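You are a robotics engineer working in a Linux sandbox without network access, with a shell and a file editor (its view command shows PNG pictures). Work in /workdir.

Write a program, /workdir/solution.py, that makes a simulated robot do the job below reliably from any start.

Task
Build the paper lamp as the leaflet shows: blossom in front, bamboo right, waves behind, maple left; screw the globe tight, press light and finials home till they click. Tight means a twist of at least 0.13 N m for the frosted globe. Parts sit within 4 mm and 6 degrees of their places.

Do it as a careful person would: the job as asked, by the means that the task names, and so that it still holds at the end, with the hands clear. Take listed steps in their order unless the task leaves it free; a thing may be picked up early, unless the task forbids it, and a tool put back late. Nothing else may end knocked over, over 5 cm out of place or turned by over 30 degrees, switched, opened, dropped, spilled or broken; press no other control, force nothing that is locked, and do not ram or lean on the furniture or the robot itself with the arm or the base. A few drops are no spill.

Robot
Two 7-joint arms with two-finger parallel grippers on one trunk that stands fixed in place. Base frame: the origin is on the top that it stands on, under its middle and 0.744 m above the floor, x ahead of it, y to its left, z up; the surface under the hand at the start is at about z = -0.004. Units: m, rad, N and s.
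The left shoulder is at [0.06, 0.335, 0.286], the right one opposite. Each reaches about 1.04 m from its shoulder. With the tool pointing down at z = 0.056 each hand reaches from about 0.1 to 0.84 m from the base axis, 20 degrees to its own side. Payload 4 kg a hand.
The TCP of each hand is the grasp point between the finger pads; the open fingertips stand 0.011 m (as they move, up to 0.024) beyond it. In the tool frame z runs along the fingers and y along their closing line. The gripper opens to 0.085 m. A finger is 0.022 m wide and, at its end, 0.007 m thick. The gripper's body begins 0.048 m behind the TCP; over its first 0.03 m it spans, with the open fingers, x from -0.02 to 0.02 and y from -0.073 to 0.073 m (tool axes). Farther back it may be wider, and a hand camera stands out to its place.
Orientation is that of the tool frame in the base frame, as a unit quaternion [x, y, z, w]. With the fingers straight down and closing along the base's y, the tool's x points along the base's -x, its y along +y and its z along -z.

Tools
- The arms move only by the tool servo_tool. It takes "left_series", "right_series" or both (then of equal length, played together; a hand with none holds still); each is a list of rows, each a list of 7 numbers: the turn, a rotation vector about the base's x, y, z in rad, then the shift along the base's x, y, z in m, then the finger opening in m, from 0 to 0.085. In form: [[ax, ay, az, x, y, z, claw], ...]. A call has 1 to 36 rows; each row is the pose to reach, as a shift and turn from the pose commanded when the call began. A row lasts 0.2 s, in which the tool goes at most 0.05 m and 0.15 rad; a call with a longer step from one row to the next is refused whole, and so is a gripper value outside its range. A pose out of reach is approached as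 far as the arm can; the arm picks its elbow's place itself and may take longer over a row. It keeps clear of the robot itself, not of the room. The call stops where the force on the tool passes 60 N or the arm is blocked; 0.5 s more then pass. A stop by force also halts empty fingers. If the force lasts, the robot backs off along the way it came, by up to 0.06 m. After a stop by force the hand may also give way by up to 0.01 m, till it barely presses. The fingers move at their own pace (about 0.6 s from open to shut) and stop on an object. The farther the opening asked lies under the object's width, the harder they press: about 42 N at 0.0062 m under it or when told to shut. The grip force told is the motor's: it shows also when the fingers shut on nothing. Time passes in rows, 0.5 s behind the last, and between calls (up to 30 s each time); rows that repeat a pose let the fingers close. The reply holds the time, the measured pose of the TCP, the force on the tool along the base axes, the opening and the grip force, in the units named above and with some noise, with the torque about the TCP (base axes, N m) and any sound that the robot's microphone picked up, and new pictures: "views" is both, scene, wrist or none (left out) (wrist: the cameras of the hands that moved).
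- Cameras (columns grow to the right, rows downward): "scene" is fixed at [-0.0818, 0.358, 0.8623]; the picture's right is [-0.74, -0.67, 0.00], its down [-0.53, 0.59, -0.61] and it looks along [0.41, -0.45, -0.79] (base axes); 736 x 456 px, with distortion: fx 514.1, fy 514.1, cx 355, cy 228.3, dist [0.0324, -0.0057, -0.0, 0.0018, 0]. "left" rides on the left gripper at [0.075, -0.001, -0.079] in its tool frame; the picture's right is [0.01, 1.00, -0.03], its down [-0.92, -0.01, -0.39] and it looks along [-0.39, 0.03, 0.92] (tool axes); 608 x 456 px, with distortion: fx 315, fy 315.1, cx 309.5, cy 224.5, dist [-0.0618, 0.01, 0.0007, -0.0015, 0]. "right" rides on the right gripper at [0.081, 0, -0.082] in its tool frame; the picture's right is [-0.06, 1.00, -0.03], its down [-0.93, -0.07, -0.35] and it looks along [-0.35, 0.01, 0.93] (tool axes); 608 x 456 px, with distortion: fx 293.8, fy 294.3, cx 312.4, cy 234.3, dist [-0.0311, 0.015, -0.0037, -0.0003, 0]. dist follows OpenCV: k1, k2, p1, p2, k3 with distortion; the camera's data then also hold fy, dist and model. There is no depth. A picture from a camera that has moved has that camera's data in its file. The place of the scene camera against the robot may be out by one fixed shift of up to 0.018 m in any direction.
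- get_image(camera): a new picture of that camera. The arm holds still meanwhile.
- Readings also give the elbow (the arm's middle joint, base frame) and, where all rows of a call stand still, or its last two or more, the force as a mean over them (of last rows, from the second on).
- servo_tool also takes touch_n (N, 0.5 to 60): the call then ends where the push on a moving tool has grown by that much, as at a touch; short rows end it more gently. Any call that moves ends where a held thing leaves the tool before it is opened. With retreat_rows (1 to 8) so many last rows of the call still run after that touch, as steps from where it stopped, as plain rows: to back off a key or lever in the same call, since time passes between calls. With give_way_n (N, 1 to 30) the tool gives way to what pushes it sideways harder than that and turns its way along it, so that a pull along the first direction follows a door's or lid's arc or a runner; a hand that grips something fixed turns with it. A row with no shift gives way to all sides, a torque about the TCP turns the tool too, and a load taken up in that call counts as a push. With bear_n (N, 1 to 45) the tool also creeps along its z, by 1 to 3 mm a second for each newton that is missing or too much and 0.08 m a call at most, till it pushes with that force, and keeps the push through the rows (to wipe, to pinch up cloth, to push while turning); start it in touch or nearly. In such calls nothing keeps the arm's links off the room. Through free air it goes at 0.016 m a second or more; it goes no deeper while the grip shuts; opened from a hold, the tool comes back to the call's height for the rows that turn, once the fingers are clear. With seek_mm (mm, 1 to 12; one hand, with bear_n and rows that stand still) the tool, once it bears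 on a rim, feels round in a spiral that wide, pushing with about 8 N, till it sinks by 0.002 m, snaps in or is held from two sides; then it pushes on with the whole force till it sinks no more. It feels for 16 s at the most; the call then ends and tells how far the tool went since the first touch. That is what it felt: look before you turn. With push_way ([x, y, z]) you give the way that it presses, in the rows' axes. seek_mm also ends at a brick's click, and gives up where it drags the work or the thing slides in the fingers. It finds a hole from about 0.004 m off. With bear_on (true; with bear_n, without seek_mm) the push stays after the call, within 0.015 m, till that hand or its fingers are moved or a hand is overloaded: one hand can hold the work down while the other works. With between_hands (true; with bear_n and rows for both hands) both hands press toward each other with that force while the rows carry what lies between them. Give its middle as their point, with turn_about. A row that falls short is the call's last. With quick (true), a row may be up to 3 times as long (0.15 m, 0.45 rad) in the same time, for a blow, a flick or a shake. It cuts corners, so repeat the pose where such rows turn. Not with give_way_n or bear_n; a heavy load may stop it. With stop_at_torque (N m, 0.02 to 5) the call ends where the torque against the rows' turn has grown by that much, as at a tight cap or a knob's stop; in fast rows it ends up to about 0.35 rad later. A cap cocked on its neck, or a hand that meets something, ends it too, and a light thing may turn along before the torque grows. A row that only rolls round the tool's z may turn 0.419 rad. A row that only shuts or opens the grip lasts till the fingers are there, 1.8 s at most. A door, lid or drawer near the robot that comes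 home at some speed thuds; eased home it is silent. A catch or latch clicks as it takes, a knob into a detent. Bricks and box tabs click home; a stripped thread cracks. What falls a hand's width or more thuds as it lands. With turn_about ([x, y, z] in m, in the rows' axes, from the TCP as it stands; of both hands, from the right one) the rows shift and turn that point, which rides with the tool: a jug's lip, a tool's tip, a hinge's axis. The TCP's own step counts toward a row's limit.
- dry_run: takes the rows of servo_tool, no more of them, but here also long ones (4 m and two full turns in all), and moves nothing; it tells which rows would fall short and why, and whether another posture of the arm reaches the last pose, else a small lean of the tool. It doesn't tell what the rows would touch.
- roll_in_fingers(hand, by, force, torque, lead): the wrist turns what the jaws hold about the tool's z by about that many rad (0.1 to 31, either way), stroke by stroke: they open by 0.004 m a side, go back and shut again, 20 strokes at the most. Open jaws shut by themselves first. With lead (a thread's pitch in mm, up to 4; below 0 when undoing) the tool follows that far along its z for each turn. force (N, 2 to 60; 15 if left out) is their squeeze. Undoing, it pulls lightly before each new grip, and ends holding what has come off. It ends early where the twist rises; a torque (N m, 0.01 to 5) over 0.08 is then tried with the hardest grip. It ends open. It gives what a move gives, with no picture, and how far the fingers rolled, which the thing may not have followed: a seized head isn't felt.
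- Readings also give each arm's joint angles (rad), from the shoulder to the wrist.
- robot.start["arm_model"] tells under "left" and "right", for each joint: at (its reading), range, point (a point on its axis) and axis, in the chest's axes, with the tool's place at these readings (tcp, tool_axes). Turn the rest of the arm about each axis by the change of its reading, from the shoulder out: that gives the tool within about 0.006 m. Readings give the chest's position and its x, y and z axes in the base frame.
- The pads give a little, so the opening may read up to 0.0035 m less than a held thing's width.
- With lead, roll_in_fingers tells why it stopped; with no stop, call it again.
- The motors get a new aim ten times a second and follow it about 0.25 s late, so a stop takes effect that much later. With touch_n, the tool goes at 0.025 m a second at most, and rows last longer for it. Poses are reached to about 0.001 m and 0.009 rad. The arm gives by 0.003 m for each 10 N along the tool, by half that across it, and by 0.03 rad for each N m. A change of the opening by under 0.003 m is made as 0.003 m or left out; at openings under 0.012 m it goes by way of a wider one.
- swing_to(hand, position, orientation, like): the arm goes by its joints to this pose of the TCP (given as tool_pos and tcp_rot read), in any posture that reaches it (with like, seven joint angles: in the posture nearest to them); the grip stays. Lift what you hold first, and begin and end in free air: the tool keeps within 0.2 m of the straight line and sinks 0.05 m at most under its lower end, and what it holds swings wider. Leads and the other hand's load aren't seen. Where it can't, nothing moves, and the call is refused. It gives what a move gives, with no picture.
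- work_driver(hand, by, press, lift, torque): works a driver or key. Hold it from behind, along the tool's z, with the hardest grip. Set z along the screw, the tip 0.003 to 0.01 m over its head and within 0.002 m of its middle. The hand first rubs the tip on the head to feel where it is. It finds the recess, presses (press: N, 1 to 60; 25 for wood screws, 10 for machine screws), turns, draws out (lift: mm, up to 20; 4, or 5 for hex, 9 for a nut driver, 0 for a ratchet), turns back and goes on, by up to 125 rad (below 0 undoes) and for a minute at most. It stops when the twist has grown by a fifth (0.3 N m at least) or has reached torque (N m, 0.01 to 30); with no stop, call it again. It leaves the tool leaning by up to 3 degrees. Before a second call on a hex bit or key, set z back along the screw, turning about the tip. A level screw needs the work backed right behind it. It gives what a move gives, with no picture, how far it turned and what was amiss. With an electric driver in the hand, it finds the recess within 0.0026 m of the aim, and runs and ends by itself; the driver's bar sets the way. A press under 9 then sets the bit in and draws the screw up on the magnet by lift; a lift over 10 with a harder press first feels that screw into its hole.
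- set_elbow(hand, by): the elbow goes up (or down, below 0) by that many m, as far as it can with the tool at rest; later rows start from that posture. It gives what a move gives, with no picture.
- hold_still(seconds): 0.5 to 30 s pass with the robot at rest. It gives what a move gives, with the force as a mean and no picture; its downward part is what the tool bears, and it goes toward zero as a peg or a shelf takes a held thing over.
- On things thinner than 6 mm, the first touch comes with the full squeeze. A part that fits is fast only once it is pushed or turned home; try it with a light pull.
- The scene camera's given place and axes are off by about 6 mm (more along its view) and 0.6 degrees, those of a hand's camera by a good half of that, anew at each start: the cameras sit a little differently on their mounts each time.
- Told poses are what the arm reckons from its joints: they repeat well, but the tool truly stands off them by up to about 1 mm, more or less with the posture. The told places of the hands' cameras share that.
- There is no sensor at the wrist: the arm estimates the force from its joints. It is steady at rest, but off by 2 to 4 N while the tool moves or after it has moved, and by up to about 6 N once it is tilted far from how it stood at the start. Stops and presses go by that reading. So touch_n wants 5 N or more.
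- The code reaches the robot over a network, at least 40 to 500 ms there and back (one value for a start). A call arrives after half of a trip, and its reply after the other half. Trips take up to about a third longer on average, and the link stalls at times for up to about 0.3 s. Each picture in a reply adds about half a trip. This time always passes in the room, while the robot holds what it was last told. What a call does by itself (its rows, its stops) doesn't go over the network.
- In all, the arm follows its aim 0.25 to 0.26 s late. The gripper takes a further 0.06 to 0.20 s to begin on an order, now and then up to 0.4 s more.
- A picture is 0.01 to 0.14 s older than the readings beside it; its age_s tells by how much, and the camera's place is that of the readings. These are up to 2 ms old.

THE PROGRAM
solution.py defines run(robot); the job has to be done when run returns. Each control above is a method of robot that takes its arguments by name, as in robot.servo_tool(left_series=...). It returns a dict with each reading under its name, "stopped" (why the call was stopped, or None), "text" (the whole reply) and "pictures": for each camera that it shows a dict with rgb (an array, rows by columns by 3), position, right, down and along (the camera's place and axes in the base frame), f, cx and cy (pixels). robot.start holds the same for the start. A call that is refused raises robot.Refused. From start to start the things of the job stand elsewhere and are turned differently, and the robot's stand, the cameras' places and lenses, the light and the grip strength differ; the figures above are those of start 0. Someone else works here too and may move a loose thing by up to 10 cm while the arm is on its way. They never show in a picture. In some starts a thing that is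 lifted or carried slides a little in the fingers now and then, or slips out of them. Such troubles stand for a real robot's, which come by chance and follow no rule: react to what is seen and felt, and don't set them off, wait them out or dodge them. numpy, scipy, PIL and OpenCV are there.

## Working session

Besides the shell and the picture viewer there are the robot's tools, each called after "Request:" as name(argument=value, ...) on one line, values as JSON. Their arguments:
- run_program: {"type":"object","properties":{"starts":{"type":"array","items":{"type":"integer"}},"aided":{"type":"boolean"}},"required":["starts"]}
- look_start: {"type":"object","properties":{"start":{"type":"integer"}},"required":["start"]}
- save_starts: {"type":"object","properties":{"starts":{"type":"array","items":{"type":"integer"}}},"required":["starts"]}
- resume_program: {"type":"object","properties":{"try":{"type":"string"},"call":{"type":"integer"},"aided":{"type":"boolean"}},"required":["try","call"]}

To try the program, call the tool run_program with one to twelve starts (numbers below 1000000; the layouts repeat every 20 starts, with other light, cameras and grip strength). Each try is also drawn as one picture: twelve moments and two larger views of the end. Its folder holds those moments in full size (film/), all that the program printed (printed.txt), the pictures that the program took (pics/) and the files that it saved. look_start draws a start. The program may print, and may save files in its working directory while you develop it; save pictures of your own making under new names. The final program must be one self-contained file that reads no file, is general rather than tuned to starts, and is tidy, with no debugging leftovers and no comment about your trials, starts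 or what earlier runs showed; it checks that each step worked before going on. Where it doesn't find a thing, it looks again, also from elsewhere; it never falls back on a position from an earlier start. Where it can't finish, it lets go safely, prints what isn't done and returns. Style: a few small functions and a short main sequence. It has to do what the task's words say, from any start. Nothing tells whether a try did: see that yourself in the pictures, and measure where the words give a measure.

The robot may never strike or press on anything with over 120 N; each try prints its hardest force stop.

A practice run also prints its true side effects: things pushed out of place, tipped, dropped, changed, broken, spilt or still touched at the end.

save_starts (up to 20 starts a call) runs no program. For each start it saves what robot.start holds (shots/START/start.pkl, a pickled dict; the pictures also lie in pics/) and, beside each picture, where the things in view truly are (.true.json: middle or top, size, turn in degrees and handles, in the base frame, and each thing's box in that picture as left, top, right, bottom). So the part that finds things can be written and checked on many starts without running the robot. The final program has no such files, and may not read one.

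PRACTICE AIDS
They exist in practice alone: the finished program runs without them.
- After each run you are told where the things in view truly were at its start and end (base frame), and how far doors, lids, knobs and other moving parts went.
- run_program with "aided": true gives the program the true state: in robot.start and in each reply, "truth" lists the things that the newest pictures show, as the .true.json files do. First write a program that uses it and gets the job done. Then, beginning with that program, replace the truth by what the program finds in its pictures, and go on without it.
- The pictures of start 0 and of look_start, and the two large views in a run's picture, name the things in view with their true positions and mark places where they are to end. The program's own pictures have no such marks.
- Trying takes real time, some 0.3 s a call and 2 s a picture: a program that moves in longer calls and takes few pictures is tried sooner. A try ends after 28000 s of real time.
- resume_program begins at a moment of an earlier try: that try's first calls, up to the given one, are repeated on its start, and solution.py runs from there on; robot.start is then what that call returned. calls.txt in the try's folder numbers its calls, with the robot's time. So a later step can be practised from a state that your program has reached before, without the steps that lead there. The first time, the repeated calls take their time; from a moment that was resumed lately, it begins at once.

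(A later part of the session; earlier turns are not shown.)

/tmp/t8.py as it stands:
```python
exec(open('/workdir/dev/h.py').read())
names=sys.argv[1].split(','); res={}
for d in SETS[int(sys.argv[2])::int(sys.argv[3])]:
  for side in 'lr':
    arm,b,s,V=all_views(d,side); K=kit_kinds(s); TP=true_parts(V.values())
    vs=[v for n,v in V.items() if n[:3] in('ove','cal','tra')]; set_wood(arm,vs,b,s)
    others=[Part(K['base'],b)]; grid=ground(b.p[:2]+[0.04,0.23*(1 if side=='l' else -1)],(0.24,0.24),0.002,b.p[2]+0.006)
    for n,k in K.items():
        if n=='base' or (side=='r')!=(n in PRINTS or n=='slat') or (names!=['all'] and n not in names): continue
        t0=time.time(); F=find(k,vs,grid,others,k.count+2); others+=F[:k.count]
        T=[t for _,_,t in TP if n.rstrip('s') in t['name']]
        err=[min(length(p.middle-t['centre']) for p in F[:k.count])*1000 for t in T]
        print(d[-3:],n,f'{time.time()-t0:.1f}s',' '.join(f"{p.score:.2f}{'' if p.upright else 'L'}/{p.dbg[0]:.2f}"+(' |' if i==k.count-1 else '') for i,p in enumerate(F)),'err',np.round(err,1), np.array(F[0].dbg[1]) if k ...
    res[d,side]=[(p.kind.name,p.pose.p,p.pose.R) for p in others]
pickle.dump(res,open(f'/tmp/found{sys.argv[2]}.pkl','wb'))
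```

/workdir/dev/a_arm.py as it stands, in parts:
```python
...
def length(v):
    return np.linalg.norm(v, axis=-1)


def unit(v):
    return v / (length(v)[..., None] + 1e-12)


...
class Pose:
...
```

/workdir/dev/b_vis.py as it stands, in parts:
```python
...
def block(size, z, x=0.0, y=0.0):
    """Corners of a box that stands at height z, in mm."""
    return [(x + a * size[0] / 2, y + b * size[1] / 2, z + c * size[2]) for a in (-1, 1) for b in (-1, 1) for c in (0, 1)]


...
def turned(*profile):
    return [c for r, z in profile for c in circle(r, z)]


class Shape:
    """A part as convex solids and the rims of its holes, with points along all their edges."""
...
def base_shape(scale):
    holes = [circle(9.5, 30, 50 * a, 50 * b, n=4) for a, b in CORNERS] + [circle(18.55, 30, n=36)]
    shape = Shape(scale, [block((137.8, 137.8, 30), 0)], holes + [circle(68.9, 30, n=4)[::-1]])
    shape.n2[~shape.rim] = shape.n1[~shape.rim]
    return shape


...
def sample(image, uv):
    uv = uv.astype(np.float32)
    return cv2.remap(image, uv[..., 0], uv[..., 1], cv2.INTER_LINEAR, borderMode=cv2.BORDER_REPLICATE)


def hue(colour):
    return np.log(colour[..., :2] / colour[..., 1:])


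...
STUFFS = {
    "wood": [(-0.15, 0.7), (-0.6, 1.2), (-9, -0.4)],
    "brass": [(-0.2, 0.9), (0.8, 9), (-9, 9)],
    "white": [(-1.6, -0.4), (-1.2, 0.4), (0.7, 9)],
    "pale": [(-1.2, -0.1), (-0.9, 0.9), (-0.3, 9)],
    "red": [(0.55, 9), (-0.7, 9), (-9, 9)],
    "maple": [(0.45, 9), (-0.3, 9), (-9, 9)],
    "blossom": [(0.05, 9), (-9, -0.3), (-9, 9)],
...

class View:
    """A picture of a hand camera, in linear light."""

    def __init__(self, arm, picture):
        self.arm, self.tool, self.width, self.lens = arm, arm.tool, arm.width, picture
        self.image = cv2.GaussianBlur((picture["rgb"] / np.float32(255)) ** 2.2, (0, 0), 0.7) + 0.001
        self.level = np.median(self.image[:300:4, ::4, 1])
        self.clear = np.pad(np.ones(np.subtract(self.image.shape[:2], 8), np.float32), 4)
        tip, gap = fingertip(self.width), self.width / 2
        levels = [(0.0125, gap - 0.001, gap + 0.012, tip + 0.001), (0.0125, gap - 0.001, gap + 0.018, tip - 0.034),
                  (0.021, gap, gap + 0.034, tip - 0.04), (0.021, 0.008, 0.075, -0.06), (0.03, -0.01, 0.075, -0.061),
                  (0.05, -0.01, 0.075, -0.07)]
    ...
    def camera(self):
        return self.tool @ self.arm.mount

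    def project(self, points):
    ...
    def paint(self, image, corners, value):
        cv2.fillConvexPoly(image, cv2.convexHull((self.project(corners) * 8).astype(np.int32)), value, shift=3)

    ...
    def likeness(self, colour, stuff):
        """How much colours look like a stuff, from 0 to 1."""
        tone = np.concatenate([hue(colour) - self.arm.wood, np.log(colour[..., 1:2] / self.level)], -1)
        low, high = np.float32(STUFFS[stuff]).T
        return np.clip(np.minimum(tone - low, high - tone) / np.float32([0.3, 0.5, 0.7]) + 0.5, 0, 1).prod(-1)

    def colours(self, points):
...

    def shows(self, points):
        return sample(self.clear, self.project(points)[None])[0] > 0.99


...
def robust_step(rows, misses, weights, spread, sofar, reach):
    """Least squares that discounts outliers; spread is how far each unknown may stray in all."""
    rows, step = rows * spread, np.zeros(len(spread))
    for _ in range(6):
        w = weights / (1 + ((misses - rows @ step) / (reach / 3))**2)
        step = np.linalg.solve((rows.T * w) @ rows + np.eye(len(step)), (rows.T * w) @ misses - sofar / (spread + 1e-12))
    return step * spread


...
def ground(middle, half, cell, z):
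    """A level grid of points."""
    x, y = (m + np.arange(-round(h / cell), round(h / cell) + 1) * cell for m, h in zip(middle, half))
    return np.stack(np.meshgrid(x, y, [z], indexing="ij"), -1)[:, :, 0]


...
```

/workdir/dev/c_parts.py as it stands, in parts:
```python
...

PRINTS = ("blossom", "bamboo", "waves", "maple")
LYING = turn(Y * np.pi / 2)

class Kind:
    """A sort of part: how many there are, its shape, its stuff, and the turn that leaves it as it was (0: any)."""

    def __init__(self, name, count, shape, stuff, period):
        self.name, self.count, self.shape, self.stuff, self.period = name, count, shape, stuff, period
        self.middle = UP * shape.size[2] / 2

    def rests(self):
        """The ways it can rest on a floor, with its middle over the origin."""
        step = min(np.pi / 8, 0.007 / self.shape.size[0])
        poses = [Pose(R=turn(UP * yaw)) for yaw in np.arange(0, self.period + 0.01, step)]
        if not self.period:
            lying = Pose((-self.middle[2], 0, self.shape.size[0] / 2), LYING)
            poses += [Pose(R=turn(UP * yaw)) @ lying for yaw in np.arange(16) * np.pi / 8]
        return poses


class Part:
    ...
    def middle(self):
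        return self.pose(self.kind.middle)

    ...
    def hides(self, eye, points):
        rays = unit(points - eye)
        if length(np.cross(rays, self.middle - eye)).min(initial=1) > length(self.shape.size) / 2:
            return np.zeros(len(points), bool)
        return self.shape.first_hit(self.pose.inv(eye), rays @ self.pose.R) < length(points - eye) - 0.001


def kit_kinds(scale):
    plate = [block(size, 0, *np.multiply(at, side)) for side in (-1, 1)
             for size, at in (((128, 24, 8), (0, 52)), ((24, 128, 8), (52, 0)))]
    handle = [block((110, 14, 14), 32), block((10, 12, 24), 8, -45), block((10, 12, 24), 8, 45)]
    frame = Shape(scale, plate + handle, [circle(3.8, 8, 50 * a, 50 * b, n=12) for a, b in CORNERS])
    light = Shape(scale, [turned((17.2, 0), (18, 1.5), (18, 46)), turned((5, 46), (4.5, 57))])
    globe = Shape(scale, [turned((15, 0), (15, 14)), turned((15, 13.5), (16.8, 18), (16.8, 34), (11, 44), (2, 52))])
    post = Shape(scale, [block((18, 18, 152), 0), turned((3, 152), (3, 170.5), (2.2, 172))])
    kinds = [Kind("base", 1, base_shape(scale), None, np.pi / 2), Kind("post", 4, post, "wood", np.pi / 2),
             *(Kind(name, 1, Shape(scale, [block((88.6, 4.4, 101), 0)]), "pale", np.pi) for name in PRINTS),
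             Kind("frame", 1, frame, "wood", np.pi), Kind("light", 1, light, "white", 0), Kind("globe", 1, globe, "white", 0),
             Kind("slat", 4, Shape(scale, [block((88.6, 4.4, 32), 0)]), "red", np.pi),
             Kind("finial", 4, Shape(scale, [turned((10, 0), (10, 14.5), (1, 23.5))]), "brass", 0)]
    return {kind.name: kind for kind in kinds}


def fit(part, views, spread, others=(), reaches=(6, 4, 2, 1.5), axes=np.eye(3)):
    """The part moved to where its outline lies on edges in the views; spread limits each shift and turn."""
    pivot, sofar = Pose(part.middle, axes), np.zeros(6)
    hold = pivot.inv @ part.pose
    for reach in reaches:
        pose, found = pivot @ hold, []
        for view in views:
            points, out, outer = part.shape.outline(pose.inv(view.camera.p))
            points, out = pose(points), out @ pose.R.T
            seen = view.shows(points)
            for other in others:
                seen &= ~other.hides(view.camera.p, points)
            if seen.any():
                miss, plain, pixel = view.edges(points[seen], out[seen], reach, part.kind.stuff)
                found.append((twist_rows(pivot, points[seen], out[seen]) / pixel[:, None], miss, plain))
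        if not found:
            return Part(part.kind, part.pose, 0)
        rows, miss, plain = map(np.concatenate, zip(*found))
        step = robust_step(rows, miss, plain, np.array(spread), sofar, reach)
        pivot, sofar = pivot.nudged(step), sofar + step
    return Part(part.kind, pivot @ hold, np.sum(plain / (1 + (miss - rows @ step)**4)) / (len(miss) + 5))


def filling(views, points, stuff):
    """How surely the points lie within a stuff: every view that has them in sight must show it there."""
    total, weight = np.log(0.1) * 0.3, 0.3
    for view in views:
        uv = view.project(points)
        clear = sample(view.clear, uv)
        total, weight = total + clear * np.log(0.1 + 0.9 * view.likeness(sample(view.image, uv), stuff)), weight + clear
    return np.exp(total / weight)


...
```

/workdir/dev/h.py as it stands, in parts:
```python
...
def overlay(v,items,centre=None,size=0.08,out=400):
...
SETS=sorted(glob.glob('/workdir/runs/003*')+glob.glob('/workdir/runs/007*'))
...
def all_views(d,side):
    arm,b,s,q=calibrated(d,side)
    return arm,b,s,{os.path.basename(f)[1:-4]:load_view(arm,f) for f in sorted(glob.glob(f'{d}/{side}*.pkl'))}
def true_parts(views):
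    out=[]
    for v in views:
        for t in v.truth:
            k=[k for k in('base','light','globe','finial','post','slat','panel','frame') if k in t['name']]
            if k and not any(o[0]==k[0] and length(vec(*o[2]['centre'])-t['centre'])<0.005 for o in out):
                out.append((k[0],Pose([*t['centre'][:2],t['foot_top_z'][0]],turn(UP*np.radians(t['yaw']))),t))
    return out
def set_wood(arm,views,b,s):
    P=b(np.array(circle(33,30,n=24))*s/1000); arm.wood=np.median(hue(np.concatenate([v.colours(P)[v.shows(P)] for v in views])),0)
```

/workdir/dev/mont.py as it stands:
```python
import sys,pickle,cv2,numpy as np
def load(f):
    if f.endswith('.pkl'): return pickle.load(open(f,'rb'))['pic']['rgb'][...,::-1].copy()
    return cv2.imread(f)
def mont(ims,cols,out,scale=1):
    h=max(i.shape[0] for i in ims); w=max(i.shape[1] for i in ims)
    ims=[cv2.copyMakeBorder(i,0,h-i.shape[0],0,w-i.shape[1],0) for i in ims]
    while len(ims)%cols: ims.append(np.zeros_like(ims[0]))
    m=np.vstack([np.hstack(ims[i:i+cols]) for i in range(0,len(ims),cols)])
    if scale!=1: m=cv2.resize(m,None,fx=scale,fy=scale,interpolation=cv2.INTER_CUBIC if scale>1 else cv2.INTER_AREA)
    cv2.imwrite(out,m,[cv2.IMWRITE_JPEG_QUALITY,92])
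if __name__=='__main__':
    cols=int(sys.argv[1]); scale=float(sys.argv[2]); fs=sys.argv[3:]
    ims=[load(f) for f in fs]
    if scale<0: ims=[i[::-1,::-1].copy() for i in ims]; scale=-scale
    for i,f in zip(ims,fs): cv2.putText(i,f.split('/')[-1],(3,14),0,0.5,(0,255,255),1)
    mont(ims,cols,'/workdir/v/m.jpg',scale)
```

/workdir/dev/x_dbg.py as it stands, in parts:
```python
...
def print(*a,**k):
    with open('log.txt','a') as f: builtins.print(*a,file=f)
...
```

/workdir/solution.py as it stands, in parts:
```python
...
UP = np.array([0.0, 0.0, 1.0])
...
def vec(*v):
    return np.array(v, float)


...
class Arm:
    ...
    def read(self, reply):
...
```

```bash
cd /workdir && sed -i 's/uv\[..., 1\], cv2.INTER_LINEAR)/uv[..., 1], cv2.INTER_LINEAR, borderMode=cv2.BORDER_REPLICATE)/' dev/b_vis.py && grep -n REPLICATE dev/b_vis.py && OMP_NUM_THREADS=1 python3 /tmp/t8.py all 0 6
```

```text
91:    return cv2.remap(image, uv[..., 0], uv[..., 1], cv2.INTER_LINEAR, borderMode=cv2.BORDER_REPLICATE)
rt0 post 0.4s 0.38/0.47 0.37/0.41 0.34/0.35 0.33/0.39 | 0.10/0.14 0.04/0.14 err [0.8 0.7 1.3 0.9] 
rt0 frame 1.2s 0.45/0.56 | 0.24/0.39 0.16/0.17 err [0.8] [0.45 0.45]
rt0 light 0.7s 0.49/0.31 | 0.11/0.33 0.09L/0.31 err [0.4] [0.49 0.16 0.12]
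rt0 globe 0.7s 0.49/0.36 | 0.28L/0.29 0.18L/0.29 err [0.6] [0.49 0.18 0.21]
rt0 finial 0.8s 0.63/0.36 0.63/0.40 0.63/0.39 0.41/0.38 | 0.11L/0.10 0.08L/0.09 err [] 
rt0 blossom 0.6s 0.37/0.06 | 0.22/0.05 0.20/0.05 err [0.4] [0.37 0.22 0.3  0.3 ]
rt0 bamboo 0.6s 0.36/0.06 | 0.19/0.05 0.18/0.07 err [1.4] [0.36 0.27 0.24 0.24]
rt0 waves 0.6s 0.46/0.32 | 0.39/0.23 0.24/0.18 err [0.3] [0.46 0.45 0.33 0.46]
rt0 maple 0.7s 0.17/0.18 | 0.16/0.16 0.16/0.18 err [242.3] [0.17 0.14 0.16 0.17]
rt0 slat 0.7s 0.47/0.55 0.44/0.57 0.42/0.55 0.30/0.30 | 0.23/0.24 0.17/0.25 err [41.5  0.9  0.7  0.6] 
104 post 0.5s 0.56/0.55 0.51/0.49 0.45/0.47 0.45/0.48 | 0.10/0.15 0.05/0.18 err [0.9 0.9 0.9 0.8] 
104 frame 1.4s 0.48/0.57 | 0.47/0.24 0.26/0.41 err [1.4] [0.48 0.48]
104 light 0.6s 0.48/0.36 | 0.14L/0.42 0.08L/0.28 err [0.3] [0.48 0.09 0.09]
104 globe 0.7s 0.67L/0.52 | 0.18/0.25 0.18L/0.26 err [0.8] [0.28 0.67 0.3 ]
104 finial 0.8s 0.60/0.31 0.57/0.34 0.55/0.34 0.54/0.35 | 0.06/0.03 0.04L/0.04 err [] 
104 blossom 0.6s 0.19/0.25 | 0.16/0.22 0.13/0.22 err [133.7] [0.15 0.19 0.   0.16]
104 bamboo 0.6s 0.36/0.05 | 0.16/0.05 0.15/0.05 err [3.3] [0.14 0.36 0.15 0.14]
104 waves 0.7s 0.45/0.25 | 0.24/0.15 0.22/0.12 err [2.9] [0.45 0.45 0.36 0.26]
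104 maple 0.7s 0.11/0.10 | 0.09/0.10 0.07/0.12 err [214.8] [0.11 0.06 0.09 0.11]
104 slat 0.7s 0.51/0.54 0.43/0.45 0.42/0.38 0.28/0.23 | 0.26/0.29 0.16/0.24 err [35.6  2.   2.9  2.3] 
110 post 0.5s 0.37/0.37 0.32/0.32 0.31/0.31 0.28/0.40 | 0.06/0.15 0.05/0.12 err [1.8 2.8 1.1 1.2] 
110 frame 1.5s 0.42/0.50 | 0.42/0.34 0.26/0.36 err [0.7] [0.42 0.42]
110 light 0.6s 0.23L/0.49 | 0.12L/0.30 0.11/0.47 err [0.9] [0.12 0.18 0.23]
110 globe 0.7s 0.54/0.49 | 0.24L/0.26 0.21L/0.20 err [0.8] [0.54 0.21 0.27]
110 finial 0.8s 0.55/0.36 0.51/0.33 0.51/0.34 0.51/0.31 | 0.08L/0.03 0.06L/0.04 err [] 
110 blossom 0.7s 0.16/0.19 | 0.13/0.16 0.13/0.14 err [140.3] [0.15 0.12 0.14 0.16]
110 bamboo 0.7s 0.39/0.10 | 0.14/0.07 0.14/0.07 err [1.2] [0.39 0.28 0.29 0.39]
110 waves 0.6s 0.42/0.17 | 0.41/0.11 0.21/0.12 err [1.2] [0.42 0.27 0.42 0.24]
110 maple 0.7s 0.22/0.09 | 0.15/0.07 0.13/0.14 err [243.1] [0.19 0.12 0.22 0.19]
110 slat 0.7s 0.42/0.25 0.40/0.38 0.37/0.50 0.34/0.34 | 0.33/0.41 0.19/0.24 err [ 1.8  1.5 60.   1.4] 
```

```bash
cd /workdir && cat > /tmp/t9.py <<'EOF'
exec(open('/workdir/dev/h.py').read())
ims=[]
for d in SETS[0::6]:
    side='r'; arm,b,s,V=all_views(d,side); K=kit_kinds(s)
    vs=[v for n,v in V.items() if n[:3] in('ove','cal','tra')]; set_wood(arm,vs,b,s)
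    grid=ground(b.p[:2]+[0.08,-0.23],(0.19,0.17),0.0015,b.p[2]+0.006)
    for st,z in(('red',.016),('red',.028),('maple',.035),('maple',.065),('blossom',.05)):
        ims.append(cv2.cvtColor((filling(vs,grid+UP*z,st)[::-1,::-1]*255).astype(np.uint8),cv2.COLOR_GRAY2BGR))
v=V['tray0']
for st in('red','maple','blossom','pale'): ims.append(cv2.cvtColor((v.likeness(v.image,st)[::-1,::-1]*255).astype(np.uint8),cv2.COLOR_GRAY2BGR)[170:425,220:447])
ims.append(v.lens['rgb'][::-1,::-1,::-1][170:425,220:447])
mont(ims,5,'/workdir/v/m.jpg')
EOF
python3 /tmp/t9.py
```

```text
(no output)
```

View /workdir/v/m.jpg

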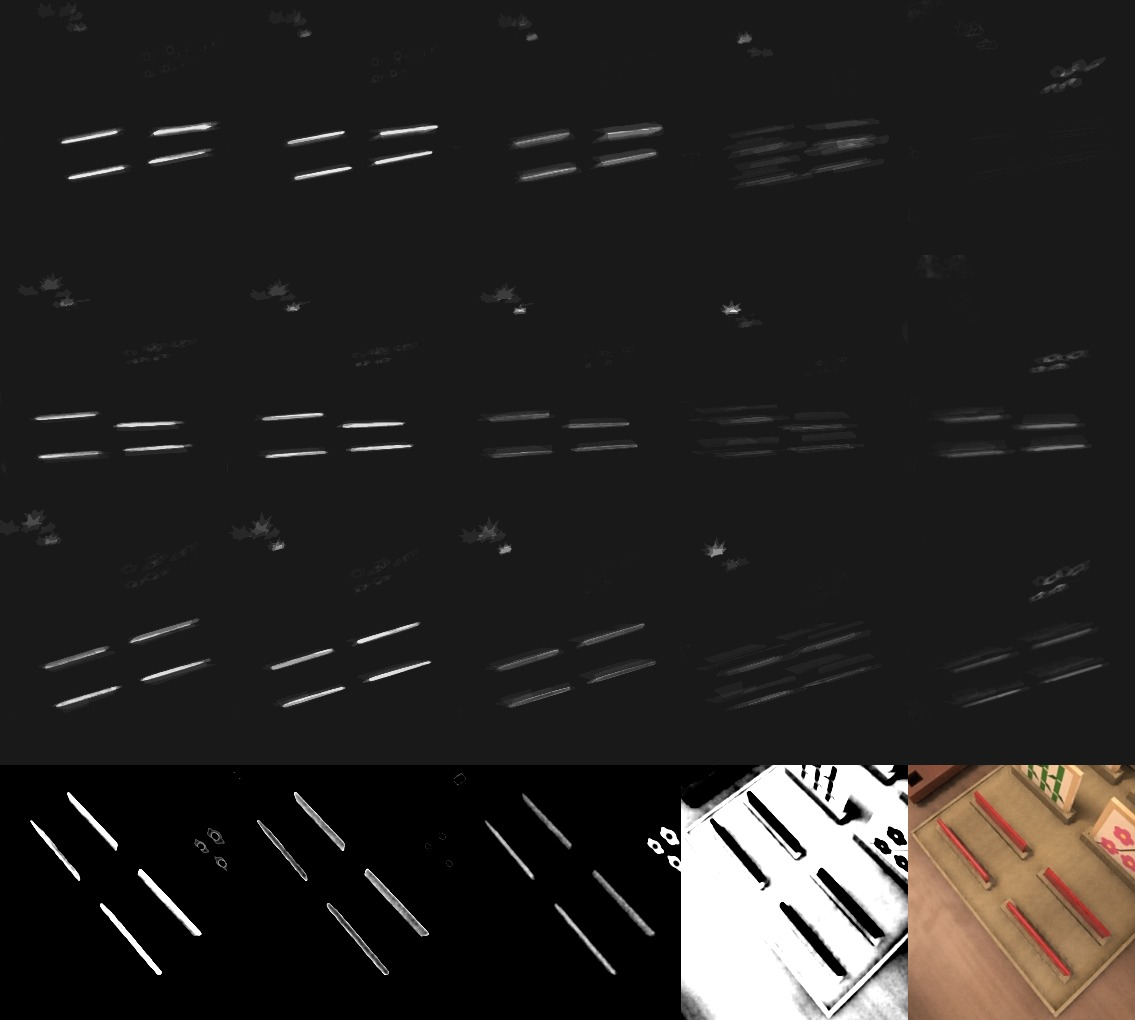

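```bash
cd /workdir && cat > /tmp/t9.py <<'EOF'
exec(open('/workdir/dev/h.py').read())
ims=[]
def fill2(views,points):
    total, weight = np.log(0.1) * 0.3, 0.3
    for view in views:
        uv = view.project(points); clear = sample(view.clear, uv)
        im=view.likeness(view.image,'pale')*np.clip(cv2.morphologyEx(np.log(view.image[...,1]),cv2.MORPH_TOPHAT,np.ones((13,13)))/0.3,0,1)
        total, weight = total + clear * np.log(0.1 + 0.9 * sample(im,uv)), weight + clear
    return np.exp(total / weight)
for d in SETS[1:]:
    side='r'; arm,b,s,V=all_views(d,side); K=kit_kinds(s)
    vs=[v for n,v in V.items() if n[:3] in('ove','cal','tra')]; set_wood(arm,vs,b,s)
    grid=ground(b.p[:2]+[0.12,-0.23],(0.17,0.19),0.0015,b.p[2]+0.006)
    ims.append(cv2.cvtColor((fill2(vs,grid+UP*0.1*s)[::-1,::-1]*255).astype(np.uint8),cv2.COLOR_GRAY2BGR))
mont(ims,5,'/workdir/v/m.jpg')
EOF
python3 /tmp/t9.py
```

```text
(no output)
```

View /workdir/v/m.jpg

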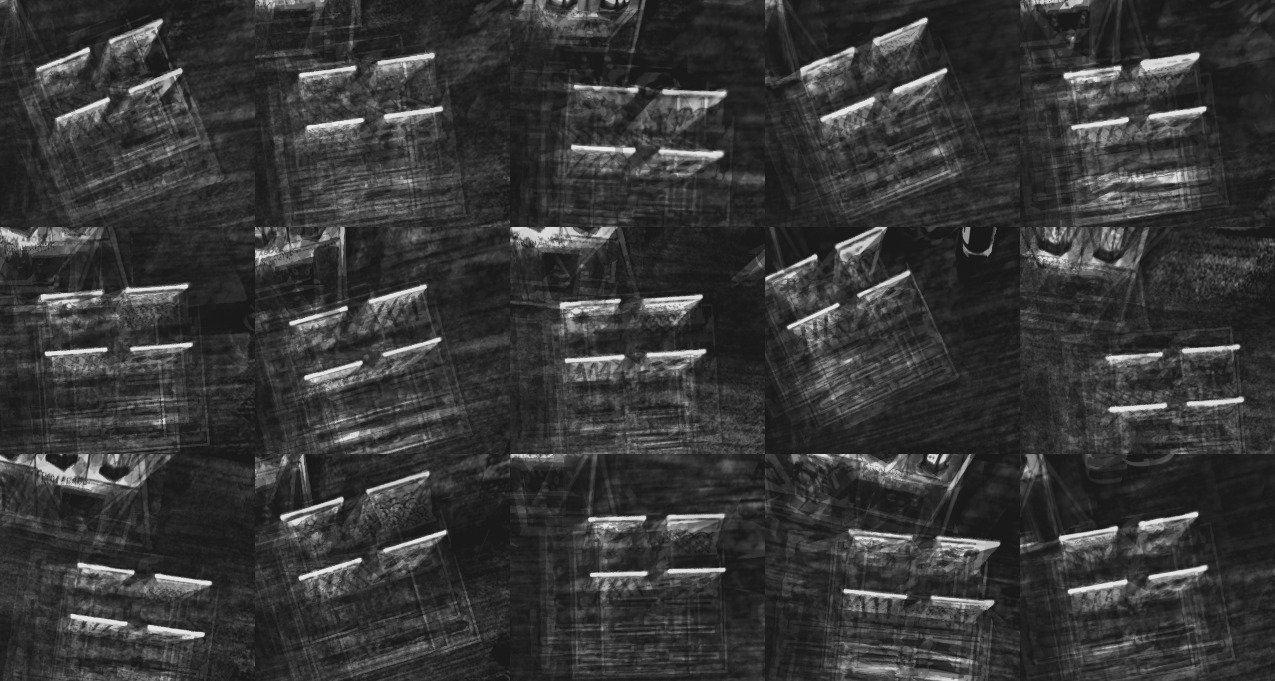

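```bash
cd /workdir && python3 - <<'EOF'
s=open('/workdir/dev/c_parts.py').read()
a=s.index('def filling(')
s=s[:a]+'''def stuff_map(view, kind, others):
    """Where a picture shows the kind's stuff (as a log likelihood), and where it can tell."""
    like, clear = view.likeness(view.image, kind.stuff), view.clear.copy()
    if kind.name == "panel":
        like *= np.minimum(cv2.morphologyEx(np.log(view.image[..., 1]), cv2.MORPH_TOPHAT, np.ones((15, 15))) / 0.3, 1)
    for other in others:
        for corners in other.shape.corners:
            view.paint(clear, other.pose(corners), 0)
    return np.dstack([clear * np.log(0.1 + 0.9 * like), clear])


def match_maps(kind, views, grid, others):
    """For each way of resting and each place on the floor, how well the kind's cross-sections match all views."""
    seen = [(view, stuff_map(view, kind, others)) for view in views]
    near = ground((0, 0), [length(kind.shape.size[:2 if kind.period else 3]) / 2 + 0.012] * 2, CELL, 0)
    layers, maps = {}, []
    for rest in kind.rests():
        maps.append(0)
        for z in np.round(2 * rest(kind.middle)[2] * vec(*kind.cuts), 4):
            if z not in layers:
                total = sum(sample(image, view.project(grid + UP * z)) for view, image in seen)
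                layers[z] = np.exp((total[..., 0] - 0.7) / (total[..., 1] + 0.3))
            gap = kind.shape.gap(rest.inv(near + UP * z))
            inside, around = gap < 0.0005, (gap > 0.002) & (gap < 0.008)
            maps[-1] += cv2.filter2D(layers[z], -1, inside / inside.sum() - around / around.sum()) / len(kind.cuts)
    return np.array(maps)


def ink(panel, views, others):
    """How the hue of a panel's print differs from its paper, on average."""
    size, total, count = panel.shape.size, np.zeros(2), 20
    points = panel.pose(ground((0, 0.55 * size[2]), size[[0, 2]] * 0.35, 0.003, 0).reshape(-1, 3)[:, [0, 2, 1]])
    for view in views:
        colours = view.colours(points)[view.shows(points, others)]
        if len(colours) > 50 and abs(unit(view.camera.p - panel.middle) @ panel.pose.R[:, 1]) > 0.15:
            tint = hue(colours) - np.median(hue(colours[np.argsort(-colours.sum(1))[:len(colours) // 5]]), 0)
            total, count = total + tint[length(tint) > 0.25].sum(0), count + len(tint)
    return total / count


def marked(part, views, others):
    """How well the marks show that tell a part from its look-alikes: brass on top, or a print."""
    if part.kind.name == "panel":
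        return min(1, 0.5 + 8 * length(ink(part, views, others)))
    points = part.pose(np.outer(np.linspace(0.88, 0.97, 4), part.shape.size * UP))
    colours = np.concatenate([view.colours(points)[view.shows(points, others)] for view in views])
    brass = views[0].likeness(colours, "brass").sum() / (len(colours) + 1)
    return {"post": 0.5 + 0.7 * brass, "light": 0.7 + 0.5 * brass, "globe": 1 - brass}.get(part.kind.name, 1)


def find(kind, views, grid, others):
    """The likeliest part of a kind on the grid's floor, apart from the other parts."""
    maps, rests, found = match_maps(kind, views, grid, others), kind.rests(), []
    for _ in range(4):
        spot = grid[np.unravel_index(maps.argmax(), maps.shape)[1:]]
        near = length(grid - spot) < 0.015
        match, spots = maps[:, near], grid[near]
        maps[:, near] = -1
        sighted = sorted(views, key=lambda v: length(v.camera.p - spot) - v.shows(spot + kind.middle[None], others)[0])[:5]
        ranks = np.argsort(-match.max(1))[:2]
        if not kind.period:
            best = np.argmax(match[1:].max(1))
            ranks = [0, 1 + best, 1 + (best + 8) % 16]
        for r in ranks:
            part = fit(Part(kind, rests[r] + spots[match[r].argmax()]), sighted, RESTING, others)
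            part.score *= marked(part, sighted, others)
            found.append(part)
        if max(p.score for p in found) > 0.45:
            break
    return max(found, key=lambda p: p.score)
'''
s=s.replace('''PRINTS = ("blossom", "bamboo", "waves", "maple")
''','''CELL = 0.002
RESTING = (0.01, 0.01, 0.001, 0.001, 0.001, 0.3)
''')
s=s.replace('''    """A sort of part: how many there are, its shape, its stuff, and the turn that leaves it as it was (0: any)."""

    def __init__(self, name, count, shape, stuff, period):
        self.name, self.count, self.shape, self.stuff, self.period = name, count, shape, stuff, period
''','''    """A sort of part; period is the turn that leaves it as it was (0: any), cuts are its telling heights."""

    def __init__(self, name, count, shape, stuff, period, cuts=(0.3, 0.5, 0.7)):
        self.name, self.count, self.shape, self.stuff, self.period, self.cuts = name, count, shape, stuff, period, cuts
''')
a=s.index('    kinds = [Kind("base"'); b=s.index('    return {kind.name')
s=s[:a]+'''    kinds = [Kind("base", 1, base_shape(scale), None, np.pi / 2),
             Kind("post", 4, post, "wood", np.pi / 2, (0.3, 0.6, 0.85)),
             Kind("panel", 4, Shape(scale, [block((88.6, 4.4, 101), 0)]), "pale", np.pi, (0.99,)),
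             Kind("frame", 1, frame, "wood", np.pi, (0.1, 0.85)),
             Kind("light", 1, light, "white", 0),
             Kind("globe", 1, globe, "white", 0),
             Kind("slat", 4, Shape(scale, [block((88.6, 4.4, 32), 0)]), "red", np.pi, (0.6, 0.9)),
             Kind("finial", 4, Shape(scale, [turned((10, 0), (10, 14.5), (1, 23.5))]), "brass", 0)]
'''+s[b:]
s=s.replace('''            seen = view.shows(points)
            for other in others:
                seen &= ~other.hides(view.camera.p, points)
''','''            seen = view.shows(points, others)
            count += 0.7 * seen.sum() + 0.3 * view.shows(points).sum()
''').replace("pose, found = pivot @ hold, []","pose, found, count = pivot @ hold, [], 5").replace("/ (len(miss) + 5))","/ count)")
open('/workdir/dev/c_parts.py','w').write(s)
s=open('/workdir/dev/b_vis.py').read()
s=s.replace('''    def shows(self, points):
        return sample(self.clear, self.project(points)[None])[0] > 0.99
''','''    def shows(self, points, others=()):
        seen = sample(self.clear, self.project(points)[None])[0] > 0.99
        for other in others:
            seen &= ~other.hides(self.camera.p, points)
        return seen
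''')
s=s.replace('''        tone = np.concatenate([hue(colour) - self.arm.wood, np.log(colour[..., 1:2] / self.level)], -1)
        low, high = np.float32(STUFFS[stuff]).T
        return np.clip(np.minimum(tone - low, high - tone) / np.float32([0.3, 0.5, 0.7]) + 0.5, 0, 1).prod(-1)
''','''        red, green, blue = np.moveaxis(np.log(colour), -1, 0)
        tones, like = (red - green - self.arm.wood[0], green - blue - self.arm.wood[1], green - np.log(self.level)), 1
        for tone, (low, high), soft in zip(tones, STUFFS[stuff], (0.3, 0.5, 0.7)):
            like = like * np.clip(np.minimum(tone - low, high - tone) / soft + 0.5, 0, 1)
        return like
''')
a=s.index('    "maple": ['); b=s.index('}',a); s=s[:a]+s[b:]
open('/workdir/dev/b_vis.py','w').write(s)
EOF
cat > dev/t_find.py <<'EOF'
exec(open('/workdir/dev/h.py').read())
cv2.setNumThreads(1)
for d in SETS[int(sys.argv[1])::int(sys.argv[2])]:
  line=d[-3:]; t0=time.time()
  for side in 'lr':
    arm,b,s,V=all_views(d,side); K=kit_kinds(s); TP=true_parts(V.values())
    vs=[v for n,v in V.items() if n[:3] in('ove','cal','tra')]; set_wood(arm,vs,b,s)
    others=[Part(K['base'],b)]; grid=ground(b.p[:2]+[0.04,0.23*(1 if side=='l' else -1)],(0.24,0.24),0.002,b.p[2]+0.006)
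    for n,k in K.items():
        if n=='base' or (side=='r')!=(n in('panel','slat')): continue
        for i in range(k.count): others.append(find(k,vs,grid,others))
        F=others[-k.count:]; x=find(k,vs,grid,others)
        T=[t for _,_,t in TP if n in t['name']]
        err=[min(length(p.middle-t['centre']) for p in F)*1000 for t in T]
        line+=f" {n[:3]} {min(p.score for p in F):.2f}{'L'*sum(not p.upright for p in F)}/{x.score:.2f} e{max(err,default=0):.1f}"
        if n=='panel':
            for t in sorted(T,key=lambda t:t['name']):
                p=min(F,key=lambda p:length(p.middle-t['centre'])); i=ink(p,vs,[o for o in others if o is not p]); line+=f" {t['name'][:2]}{np.degrees(np.arctan2(i[1],i[0])):.0f}:{length(i):.2f}"
    pickle.dump([(p.kind.name,p.pose.p,p.pose.R) for p in others],open(f'{d}/{side}_found.cache','wb'))
  print(line.replace('0.','.'),f'{time.time()-t0:.0f}s',flush=True)
EOF
export OMP_NUM_THREADS=1 OPENBLAS_NUM_THREADS=1; python3 dev/t_find.py 0 2 > /tmp/a.txt & python3 dev/t_find.py 1 2; wait; cat /tmp/a.txt
```

```text
rt1 pos .32/.07 e2.3 fra .45/.06 e.5 lig .42/.18 e.4 glo .72L/.27 e.7 fin .41/.30 e.0 pan .38/.20 e1.9 ba125:.40 bl-13:.35 ma16:.31 wa-117:.43 sla .38/.50 e2.7 11s
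rt3 pos .40/.10 e2.1 fra .53/.16 e2.5 lig .35L/.25 e1.7 glo .63L/.37 e1.6 fin .50/.07 e.0 pan .35/.14 e2.7 ba124:.27 bl-20:.29 ma10:.25 wa-118:.36 sla .35/.31 e2.2 11s
102 pos .44/.10 e1.4 fra .46/.10 e1.5 lig .41L/.22 e1.0 glo .69L/.38 e1.0 fin .48/.37 e.0 pan .45/.22 e1.6 ba125:.34 bl-18:.29 ma12:.24 wa-120:.38 sla .39/.43 e2.6 10s
105 pos .20/.06 e1.7 fra .41/.05 e1.3 lig .18L/.14 e145.1 glo .25L/.22 e154.1 fin .46/.08 e.0 pan .35/.21 e2.5 ba123:.42 bl-22:.34 ma4:.29 wa-120:.32 sla .31/.50 e1.6 12s
107 pos .29/.11 e1.2 fra .45/.06 e.3 lig .31L/.13 e1.0 glo .56/.24 e1.2 fin .41L/.15 e.0 pan .34/.23 e1.6 ba128:.41 bl-22:.45 ma13:.33 wa-119:.43 sla .41/.48 e1.1 11s
109 pos .38/.08 e1.7 fra .56/.06 e.9 lig .41/.19 e1.4 glo .70L/.34 e.9 fin .58/.08 e2.0 pan .41/.18 e1.3 ba125:.31 bl-16:.25 ma13:.23 wa-118:.35 sla .25/.47 e1.9 11s
111 pos .26/.11 e2.3 fra .44/.05 e.6 lig .44/.18 e1.0 glo .64L/.29 e.8 fin .31/.08 e.0 pan .38/.13 e1.6 ba122:.37 bl-23:.32 ma6:.32 wa-124:.43 sla .38/.40 e.9 12s
114 pos .35/.06 e2.1 fra .48/.07 e.5 lig .46/.18 e.6 glo .62L/.25 e.8 fin .34/.13 e.0 pan .44/.19 e1.6 ba123:.31 bl-18:.28 ma7:.23 wa-121:.33 sla .40/.35 e1.3 12s
rt0 pos .38/.10 e1.3 fra .43/.06 e.8 lig .51/.15 e.4 glo .48/.26 e.5 fin .39/.11 e.0 pan .36/.24 e1.7 ba125:.34 bl-13:.35 ma20:.23 wa-114:.47 sla .42/.54 e3.8 12s
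rt2 pos .37/.11 e1.2 fra .52/.08 e1.1 lig .52L/.23 e.4 glo .82L/.21 e.4 fin .49L/.32 e.0 pan .38/.26 e2.1 ba126:.32 bl-12:.30 ma16:.27 wa-114:.37 sla .38/.44 e2.1 11s
101 pos .42/.06 e2.0 fra .46/.08 e.8 lig .56/.19 e.5 glo .61L/.30 e.7 fin .42/.14 e.0 pan .48/.29 e1.1 ba125:.22 bl-10:.27 ma25:.28 wa-110:.35 sla .47/.46 e1.1 10s
104 pos .51/.06 e.9 fra .47/.07 e1.4 lig .50/.20 e.3 glo .67L/.21 e.8 fin .54/.20 e.0 pan .37/.22 e3.2 ba128:.40 bl-15:.34 ma22:.30 wa-116:.40 sla .41/.49 e2.9 10s
106 pos .43/.08 e1.2 fra .52/.05 e1.4 lig .33L/.18 e1.2 glo .54L/.24 e1.2 fin .26/.07 e.0 pan .48/.17 e2.1 ba124:.39 bl-13:.31 ma17:.30 wa-116:.39 sla .33/.57 e2.1 10s
108 pos .46/.06 e1.6 fra .47/.11 e1.9 lig .18L/.16 e383.8 glo .60L/.25 e.3 fin .53/.07 e.0 pan .36/.14 e2.1 ba119:.24 bl-20:.29 ma8:.22 wa-120:.33 sla .21/.42 e2.5 11s
110 pos .34/.06 e2.8 fra .41/.06 e.7 lig .30L/.17 e.9 glo .54/.24 e.9 fin .51/.09 e.0 pan .39/.19 e1.2 ba125:.37 bl-19:.40 ma14:.37 wa-122:.37 sla .33/.45 e1.8 12s
113 pos .36/.06 e1.3 fra .48/.08 e1.0 lig .44L/.16 e.4 glo .63L/.27 e.4 fin .45/.07 e.0 pan .44/.24 e4.0 ba125:.41 bl-24:.35 ma6:.27 wa-119:.31 sla .43/.43 e4.0 11s
```

```bash
cd /workdir; cat > /tmp/t9.py <<'EOF'
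exec(open('/workdir/dev/h.py').read())
ims=[]
for d,kn in (('/workdir/runs/007_start105','light'),('/workdir/runs/007_start105','globe'),('/workdir/runs/007_start108','light')):
    side='l'; arm,b,s,V=all_views(d,side); K=kit_kinds(s)
    vs=[v for n,v in V.items() if n[:3] in('ove','cal','tra')]; set_wood(arm,vs,b,s)
    c=vec(*[t for k,_,t in true_parts(V.values()) if k==kn][0]['centre'])
    row=[];row2=[]
    for v in vs:
        row.append(overlay(v,[],c,0.13,150)); col=v.colours(c[None]); print(np.r_[hue(col)[0]-arm.wood,np.log(col[0,1]/v.level)] if v.shows(c[None])[0] else '-',end=' ')
        v.lens=dict(v.lens,rgb=np.dstack([v.likeness(v.image,'white')*255*v.clear]*3).astype(np.uint8)); row2.append(overlay(v,[],c,0.13,150))
    ims+=row+row2; print()
mont(ims,8,'/workdir/v/m.jpg')
EOF
python3 /tmp/t9.py
```

```text
- [-0.77 -0.22  1.49] [-0.72 -0.15  1.74] - [-0.9  -0.04  1.39] [-0.66  0.07  1.48] [-0.98 -0.33  2.18] [-0.8   0.09  1.51] 
[-0.92 -0.2   1.56] [-0.94 -0.22  1.65] [-0.91 -0.17  1.97] - [-1.06 -0.36  1.79] [-0.98 -0.35  2.04] [-0.97 -0.29  2.1 ] [-1.04 -0.34  1.89] 
- [-0.69 -0.54  1.87] [-0.6  -0.4   1.73] - [-0.6  -0.24  1.18] [-0.73 -0.71  1.52] [-0.81 -0.59  1.94] [-0.75 -0.45  1.79] 
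```

View /workdir/v/m.jpg

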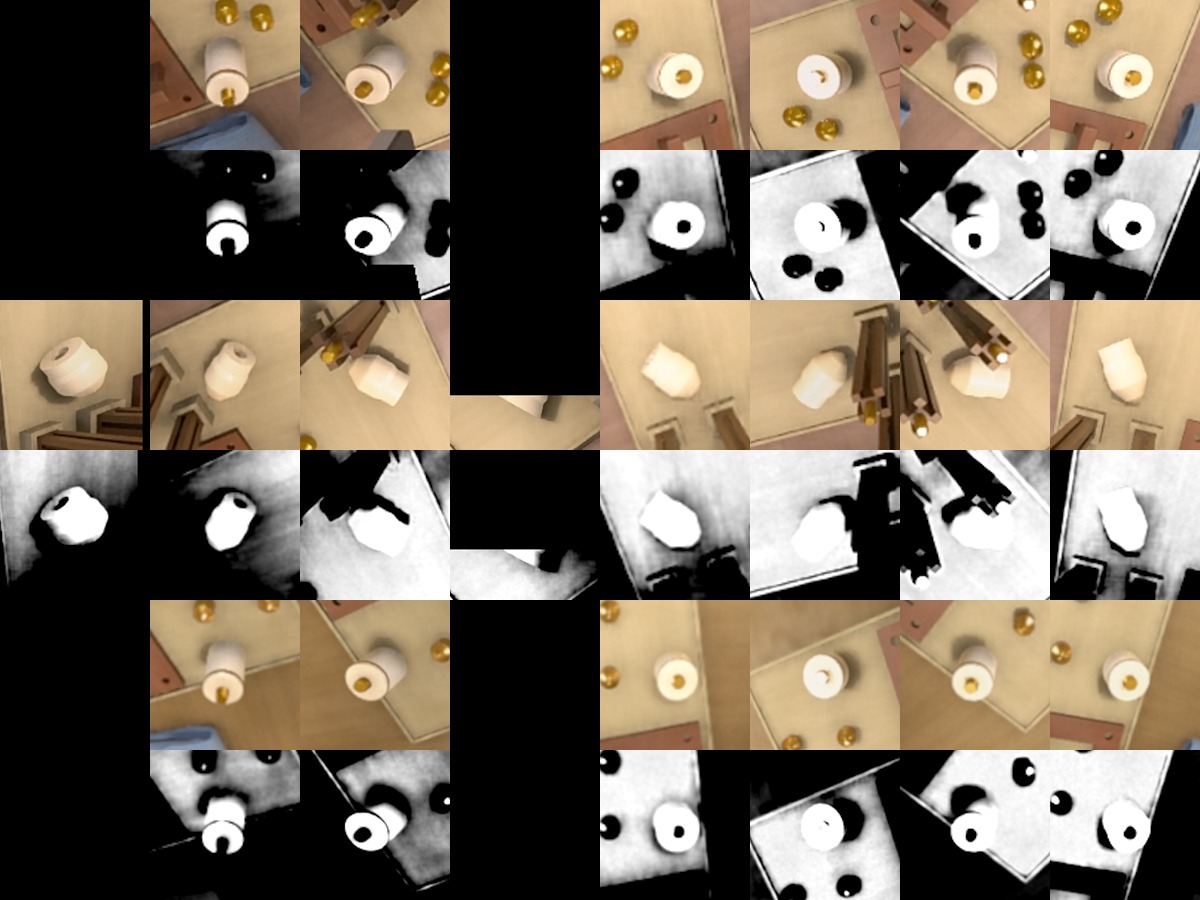

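```bash
cd /workdir && python3 - <<'EOF'
s=open('/workdir/dev/c_parts.py').read()
s=s.replace('''    if kind.name == "panel":
        like *= np.minimum(cv2.morphologyEx(np.log(view.image[..., 1]), cv2.MORPH_TOPHAT, np.ones((15, 15))) / 0.3, 1)
''','''    if kind.stuff in BRIGHTER:
        channel, span, rise = BRIGHTER[kind.stuff]
        like *= np.minimum(cv2.morphologyEx(np.log(view.image[..., channel]), cv2.MORPH_TOPHAT, np.ones((span, span))) / rise, 1)
''')
s=s.replace("part.score *= marked(part, sighted, others)","part.score *= marked(part, sighted, others) * min(1, match.max() / 0.25); part.dbg=match.max()")
open('/workdir/dev/c_parts.py','w').write(s)
s=open('/workdir/dev/b_vis.py').read()
s=s.replace('''}


class View''','''}
# Stuffs that outshine the tray: in which channel, within how many pixels, and by how much (log).
BRIGHTER = {"white": (2, 75, 1.0), "pale": (1, 15, 0.3)}


class View''')
open('/workdir/dev/b_vis.py','w').write(s)
EOF
sed -i 's|/{x.score:.2f} e|/{x.score:.2f} m{min(p.dbg for p in F):.2f}/{x.dbg:.2f} e|; s|if n==.panel.:|if 0:|' dev/t_find.py
export OMP_NUM_THREADS=1 OPENBLAS_NUM_THREADS=1; python3 dev/t_find.py 0 2 > /tmp/a.txt & python3 dev/t_find.py 1 2; wait; cat /tmp/a.txt
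```

```text
rt1 pos .32/.03 m.33/.10 e2.3 fra .45/.01 m.56/.06 e.5 lig .42/.18 m.31/.47 e.4 glo .72L/.27 m.55/.32 e.7 fin .41/.05 m.31/.04 e.0 pan .38/.15 m.35/.18 e1.9 sla .38/.02 m.50/.01 e2.7 11s
rt3 pos .40/.05 m.34/.12 e2.1 fra .53/.04 m.54/.06 e2.5 lig .35L/.25 m.46/.47 e1.7 glo .63L/.37 m.59/.48 e1.6 fin .50/.00 m.38/.00 e.0 pan .35/.08 m.34/.15 e2.7 sla .35/.12 m.44/.10 e2.2 12s
102 pos .44/.05 m.36/.12 e1.4 fra .46/.04 m.52/.09 e1.5 lig .41L/.22 m.32/.31 e1.0 glo .69L/.38 m.32/.31 e1.0 fin .48/.04 m.45/.03 e.0 pan .45/.21 m.40/.25 e1.6 sla .39/.24 m.41/.14 e2.6 11s
105 pos .20/.03 m.22/.14 e1.7 fra .41/.01 m.41/.04 e1.3 lig .18L/.16 m.46/.26 e145.1 glo .23L/.23 m.24/.23 e148.6 fin .45/.01 m.26/.02 e.0 pan .35/.21 m.44/.30 e2.5 sla .31/.16 m.37/.07 e1.6 12s
107 pos .29/.07 m.41/.15 e1.2 fra .45/.02 m.57/.09 e.3 lig .31L/.13 m.47/.34 e1.0 glo .56/.24 m.48/.25 e1.2 fin .41L/.03 m.39/.05 e.0 pan .34/.14 m.22/.16 e1.6 sla .41/.14 m.40/.08 e1.1 12s
109 pos .36/.08 m.24/.28 e1.7 fra .56/.01 m.61/.06 e.9 lig .41/.19 m.34/.49 e1.4 glo .70L/.43 m.64/.29 e.9 fin .58/.00 m.41/.00 e2.0 pan .41/.17 m.47/.23 e1.3 sla .25/.17 m.37/.09 e1.9 11s
111 pos .26/.07 m.31/.17 e2.3 fra .44/.01 m.61/.04 e.6 lig .44/.18 m.46/.51 e1.0 glo .64L/.21 m.58/.24 e.8 fin .24/.00 m.18/.01 e.0 pan .38/.10 m.40/.22 e1.6 sla .38/.10 m.27/.06 e1.0 13s
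114 pos .35/.03 m.33/.13 e2.1 fra .48/.02 m.59/.06 e.5 lig .46/.18 m.36/.49 e.6 glo .62L/.25 m.57/.33 e.8 fin .02/.01 m.02/.01 e.0 pan .44/.15 m.45/.19 e1.6 sla .40/.15 m.47/.10 e1.3 12s
rt0 pos .38/.06 m.30/.16 e1.3 fra .43/.01 m.55/.05 e.8 lig .51/.15 m.28/.32 e.4 glo .48/.26 m.35/.27 e.5 fin .39/.04 m.37/.09 e.0 pan .36/.16 m.40/.16 e1.7 sla .42/.04 m.57/.02 e3.8 12s
rt2 pos .37/.07 m.32/.16 e1.2 fra .52/.03 m.54/.12 e1.1 lig .52L/.23 m.55/.51 e.4 glo .82L/.14 m.56/.24 e.4 fin .49L/.03 m.42/.02 e.0 pan .38/.21 m.45/.20 e2.1 sla .38/.34 m.41/.19 e2.1 11s
101 pos .42/.05 m.37/.22 e2.0 fra .46/.03 m.58/.10 e.8 lig .56/.19 m.46/.29 e.5 glo .61L/.30 m.54/.30 e.7 fin .42/.02 m.28/.06 e.0 pan .48/.26 m.40/.24 e1.1 sla .47/.13 m.43/.07 e1.1 10s
104 pos .51/.03 m.42/.13 e.9 fra .47/.03 m.55/.09 e1.4 lig .50/.20 m.33/.43 e.3 glo .67L/.19 m.52/.23 e.8 fin .54/.02 m.32/.03 e.0 pan .37/.18 m.38/.21 e3.2 sla .41/.15 m.44/.07 e2.9 11s
106 pos .43/.05 m.32/.16 e1.2 fra .52/.02 m.58/.07 e1.4 lig .33L/.18 m.54/.51 e1.2 glo .54L/.24 m.59/.30 e1.2 fin .26/.01 m.28/.03 e.0 pan .48/.14 m.37/.21 e2.1 sla .33/.25 m.43/.11 e2.1 11s
108 pos .46/.04 m.39/.19 e1.6 fra .47/.05 m.55/.10 e1.9 lig .18L/.16 m.38/.39 e383.8 glo .60L/.25 m.50/.34 e.3 fin .53/.03 m.37/.10 e.0 pan .36/.13 m.44/.24 e2.1 sla .21/.11 m.37/.07 e2.5 11s
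110 pos .34/.03 m.28/.16 e2.8 fra .41/.01 m.49/.04 e.7 lig .30L/.17 m.44/.28 e.9 glo .54/.24 m.46/.24 e.9 fin .51/.00 m.31/.01 e.0 pan .39/.17 m.44/.24 e1.2 sla .33/.16 m.43/.09 e1.8 13s
113 pos .36/.04 m.27/.17 e1.3 fra .48/.01 m.47/.04 e1.0 lig .44L/.16 m.41/.45 e.4 glo .63L/.27 m.53/.31 e.4 fin .45/.00 m.32/.01 e.0 pan .44/.24 m.31/.26 e4.0 sla .43/.26 m.34/.15 e4.0 12s
```

```bash
cd /workdir && python3 - <<'EOF'
s=open('/workdir/dev/c_parts.py').read()
s=s.replace('''             Kind("light", 1, light, "white", 0),
             Kind("globe", 1, globe, "white", 0),
''','''             Kind("globe", 1, globe, "white", 0),
             Kind("light", 1, light, "white", 0),
''')
s=s.replace("for _ in range(4):\n        spot","for _ in range(6):\n        spot").replace("near = length(grid - spot) < 0.015","near = length(grid - spot) < (0.015 if kind.period else 0.6 * kind.shape.size[2])")
open('/workdir/dev/c_parts.py','w').write(s)
EOF
export OMP_NUM_THREADS=1 OPENBLAS_NUM_THREADS=1; python3 dev/t_find.py 7 100 & python3 dev/t_find.py 10 100; wait
cat > dev/t_show.py <<'EOF'
exec(open('/workdir/dev/h.py').read())
ims=[]
for a in sys.argv[1:]:
    n,side,*names=a.split(':'); d=[x for x in SETS if x.endswith('start'+n)][0]
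    arm,b,s,V=all_views(d,side); K=kit_kinds(s)
    it=[(K[k].shape,Pose(p,R)) for k,p,R in pickle.load(open(f'{d}/{side}_found.cache','rb'))]
    ims+=[overlay(V[x],it)[::-1,::-1] for x in names]
mont(ims,2,'/workdir/v/m.jpg')
EOF
python3 dev/t_show.py 114:l:tray0:tray1 105:l:tray1 108:r:tray1
```

```text
108 pos .46/.04 m.39/.11 e1.6 fra .47/.05 m.55/.10 e1.9 glo .60L/.32 m.50/.27 e.3 lig .45/.18 m.34/.38 e.9 fin .53/.03 m.37/.10 e.0 pan .36/.14 m.44/.20 e2.1 sla .21/.11 m.37/.07 e2.5 13s
105 pos .20/.03 m.22/.14 e1.7 fra .41/.01 m.41/.03 e1.3 glo .54L/.23 m.50/.24 e1.1 lig .17L/.16 m.27/.26 e2.4 fin .46/.01 m.25/.03 e.0 pan .35/.21 m.44/.30 e2.5 sla .31/.16 m.37/.07 e1.6 14s
```

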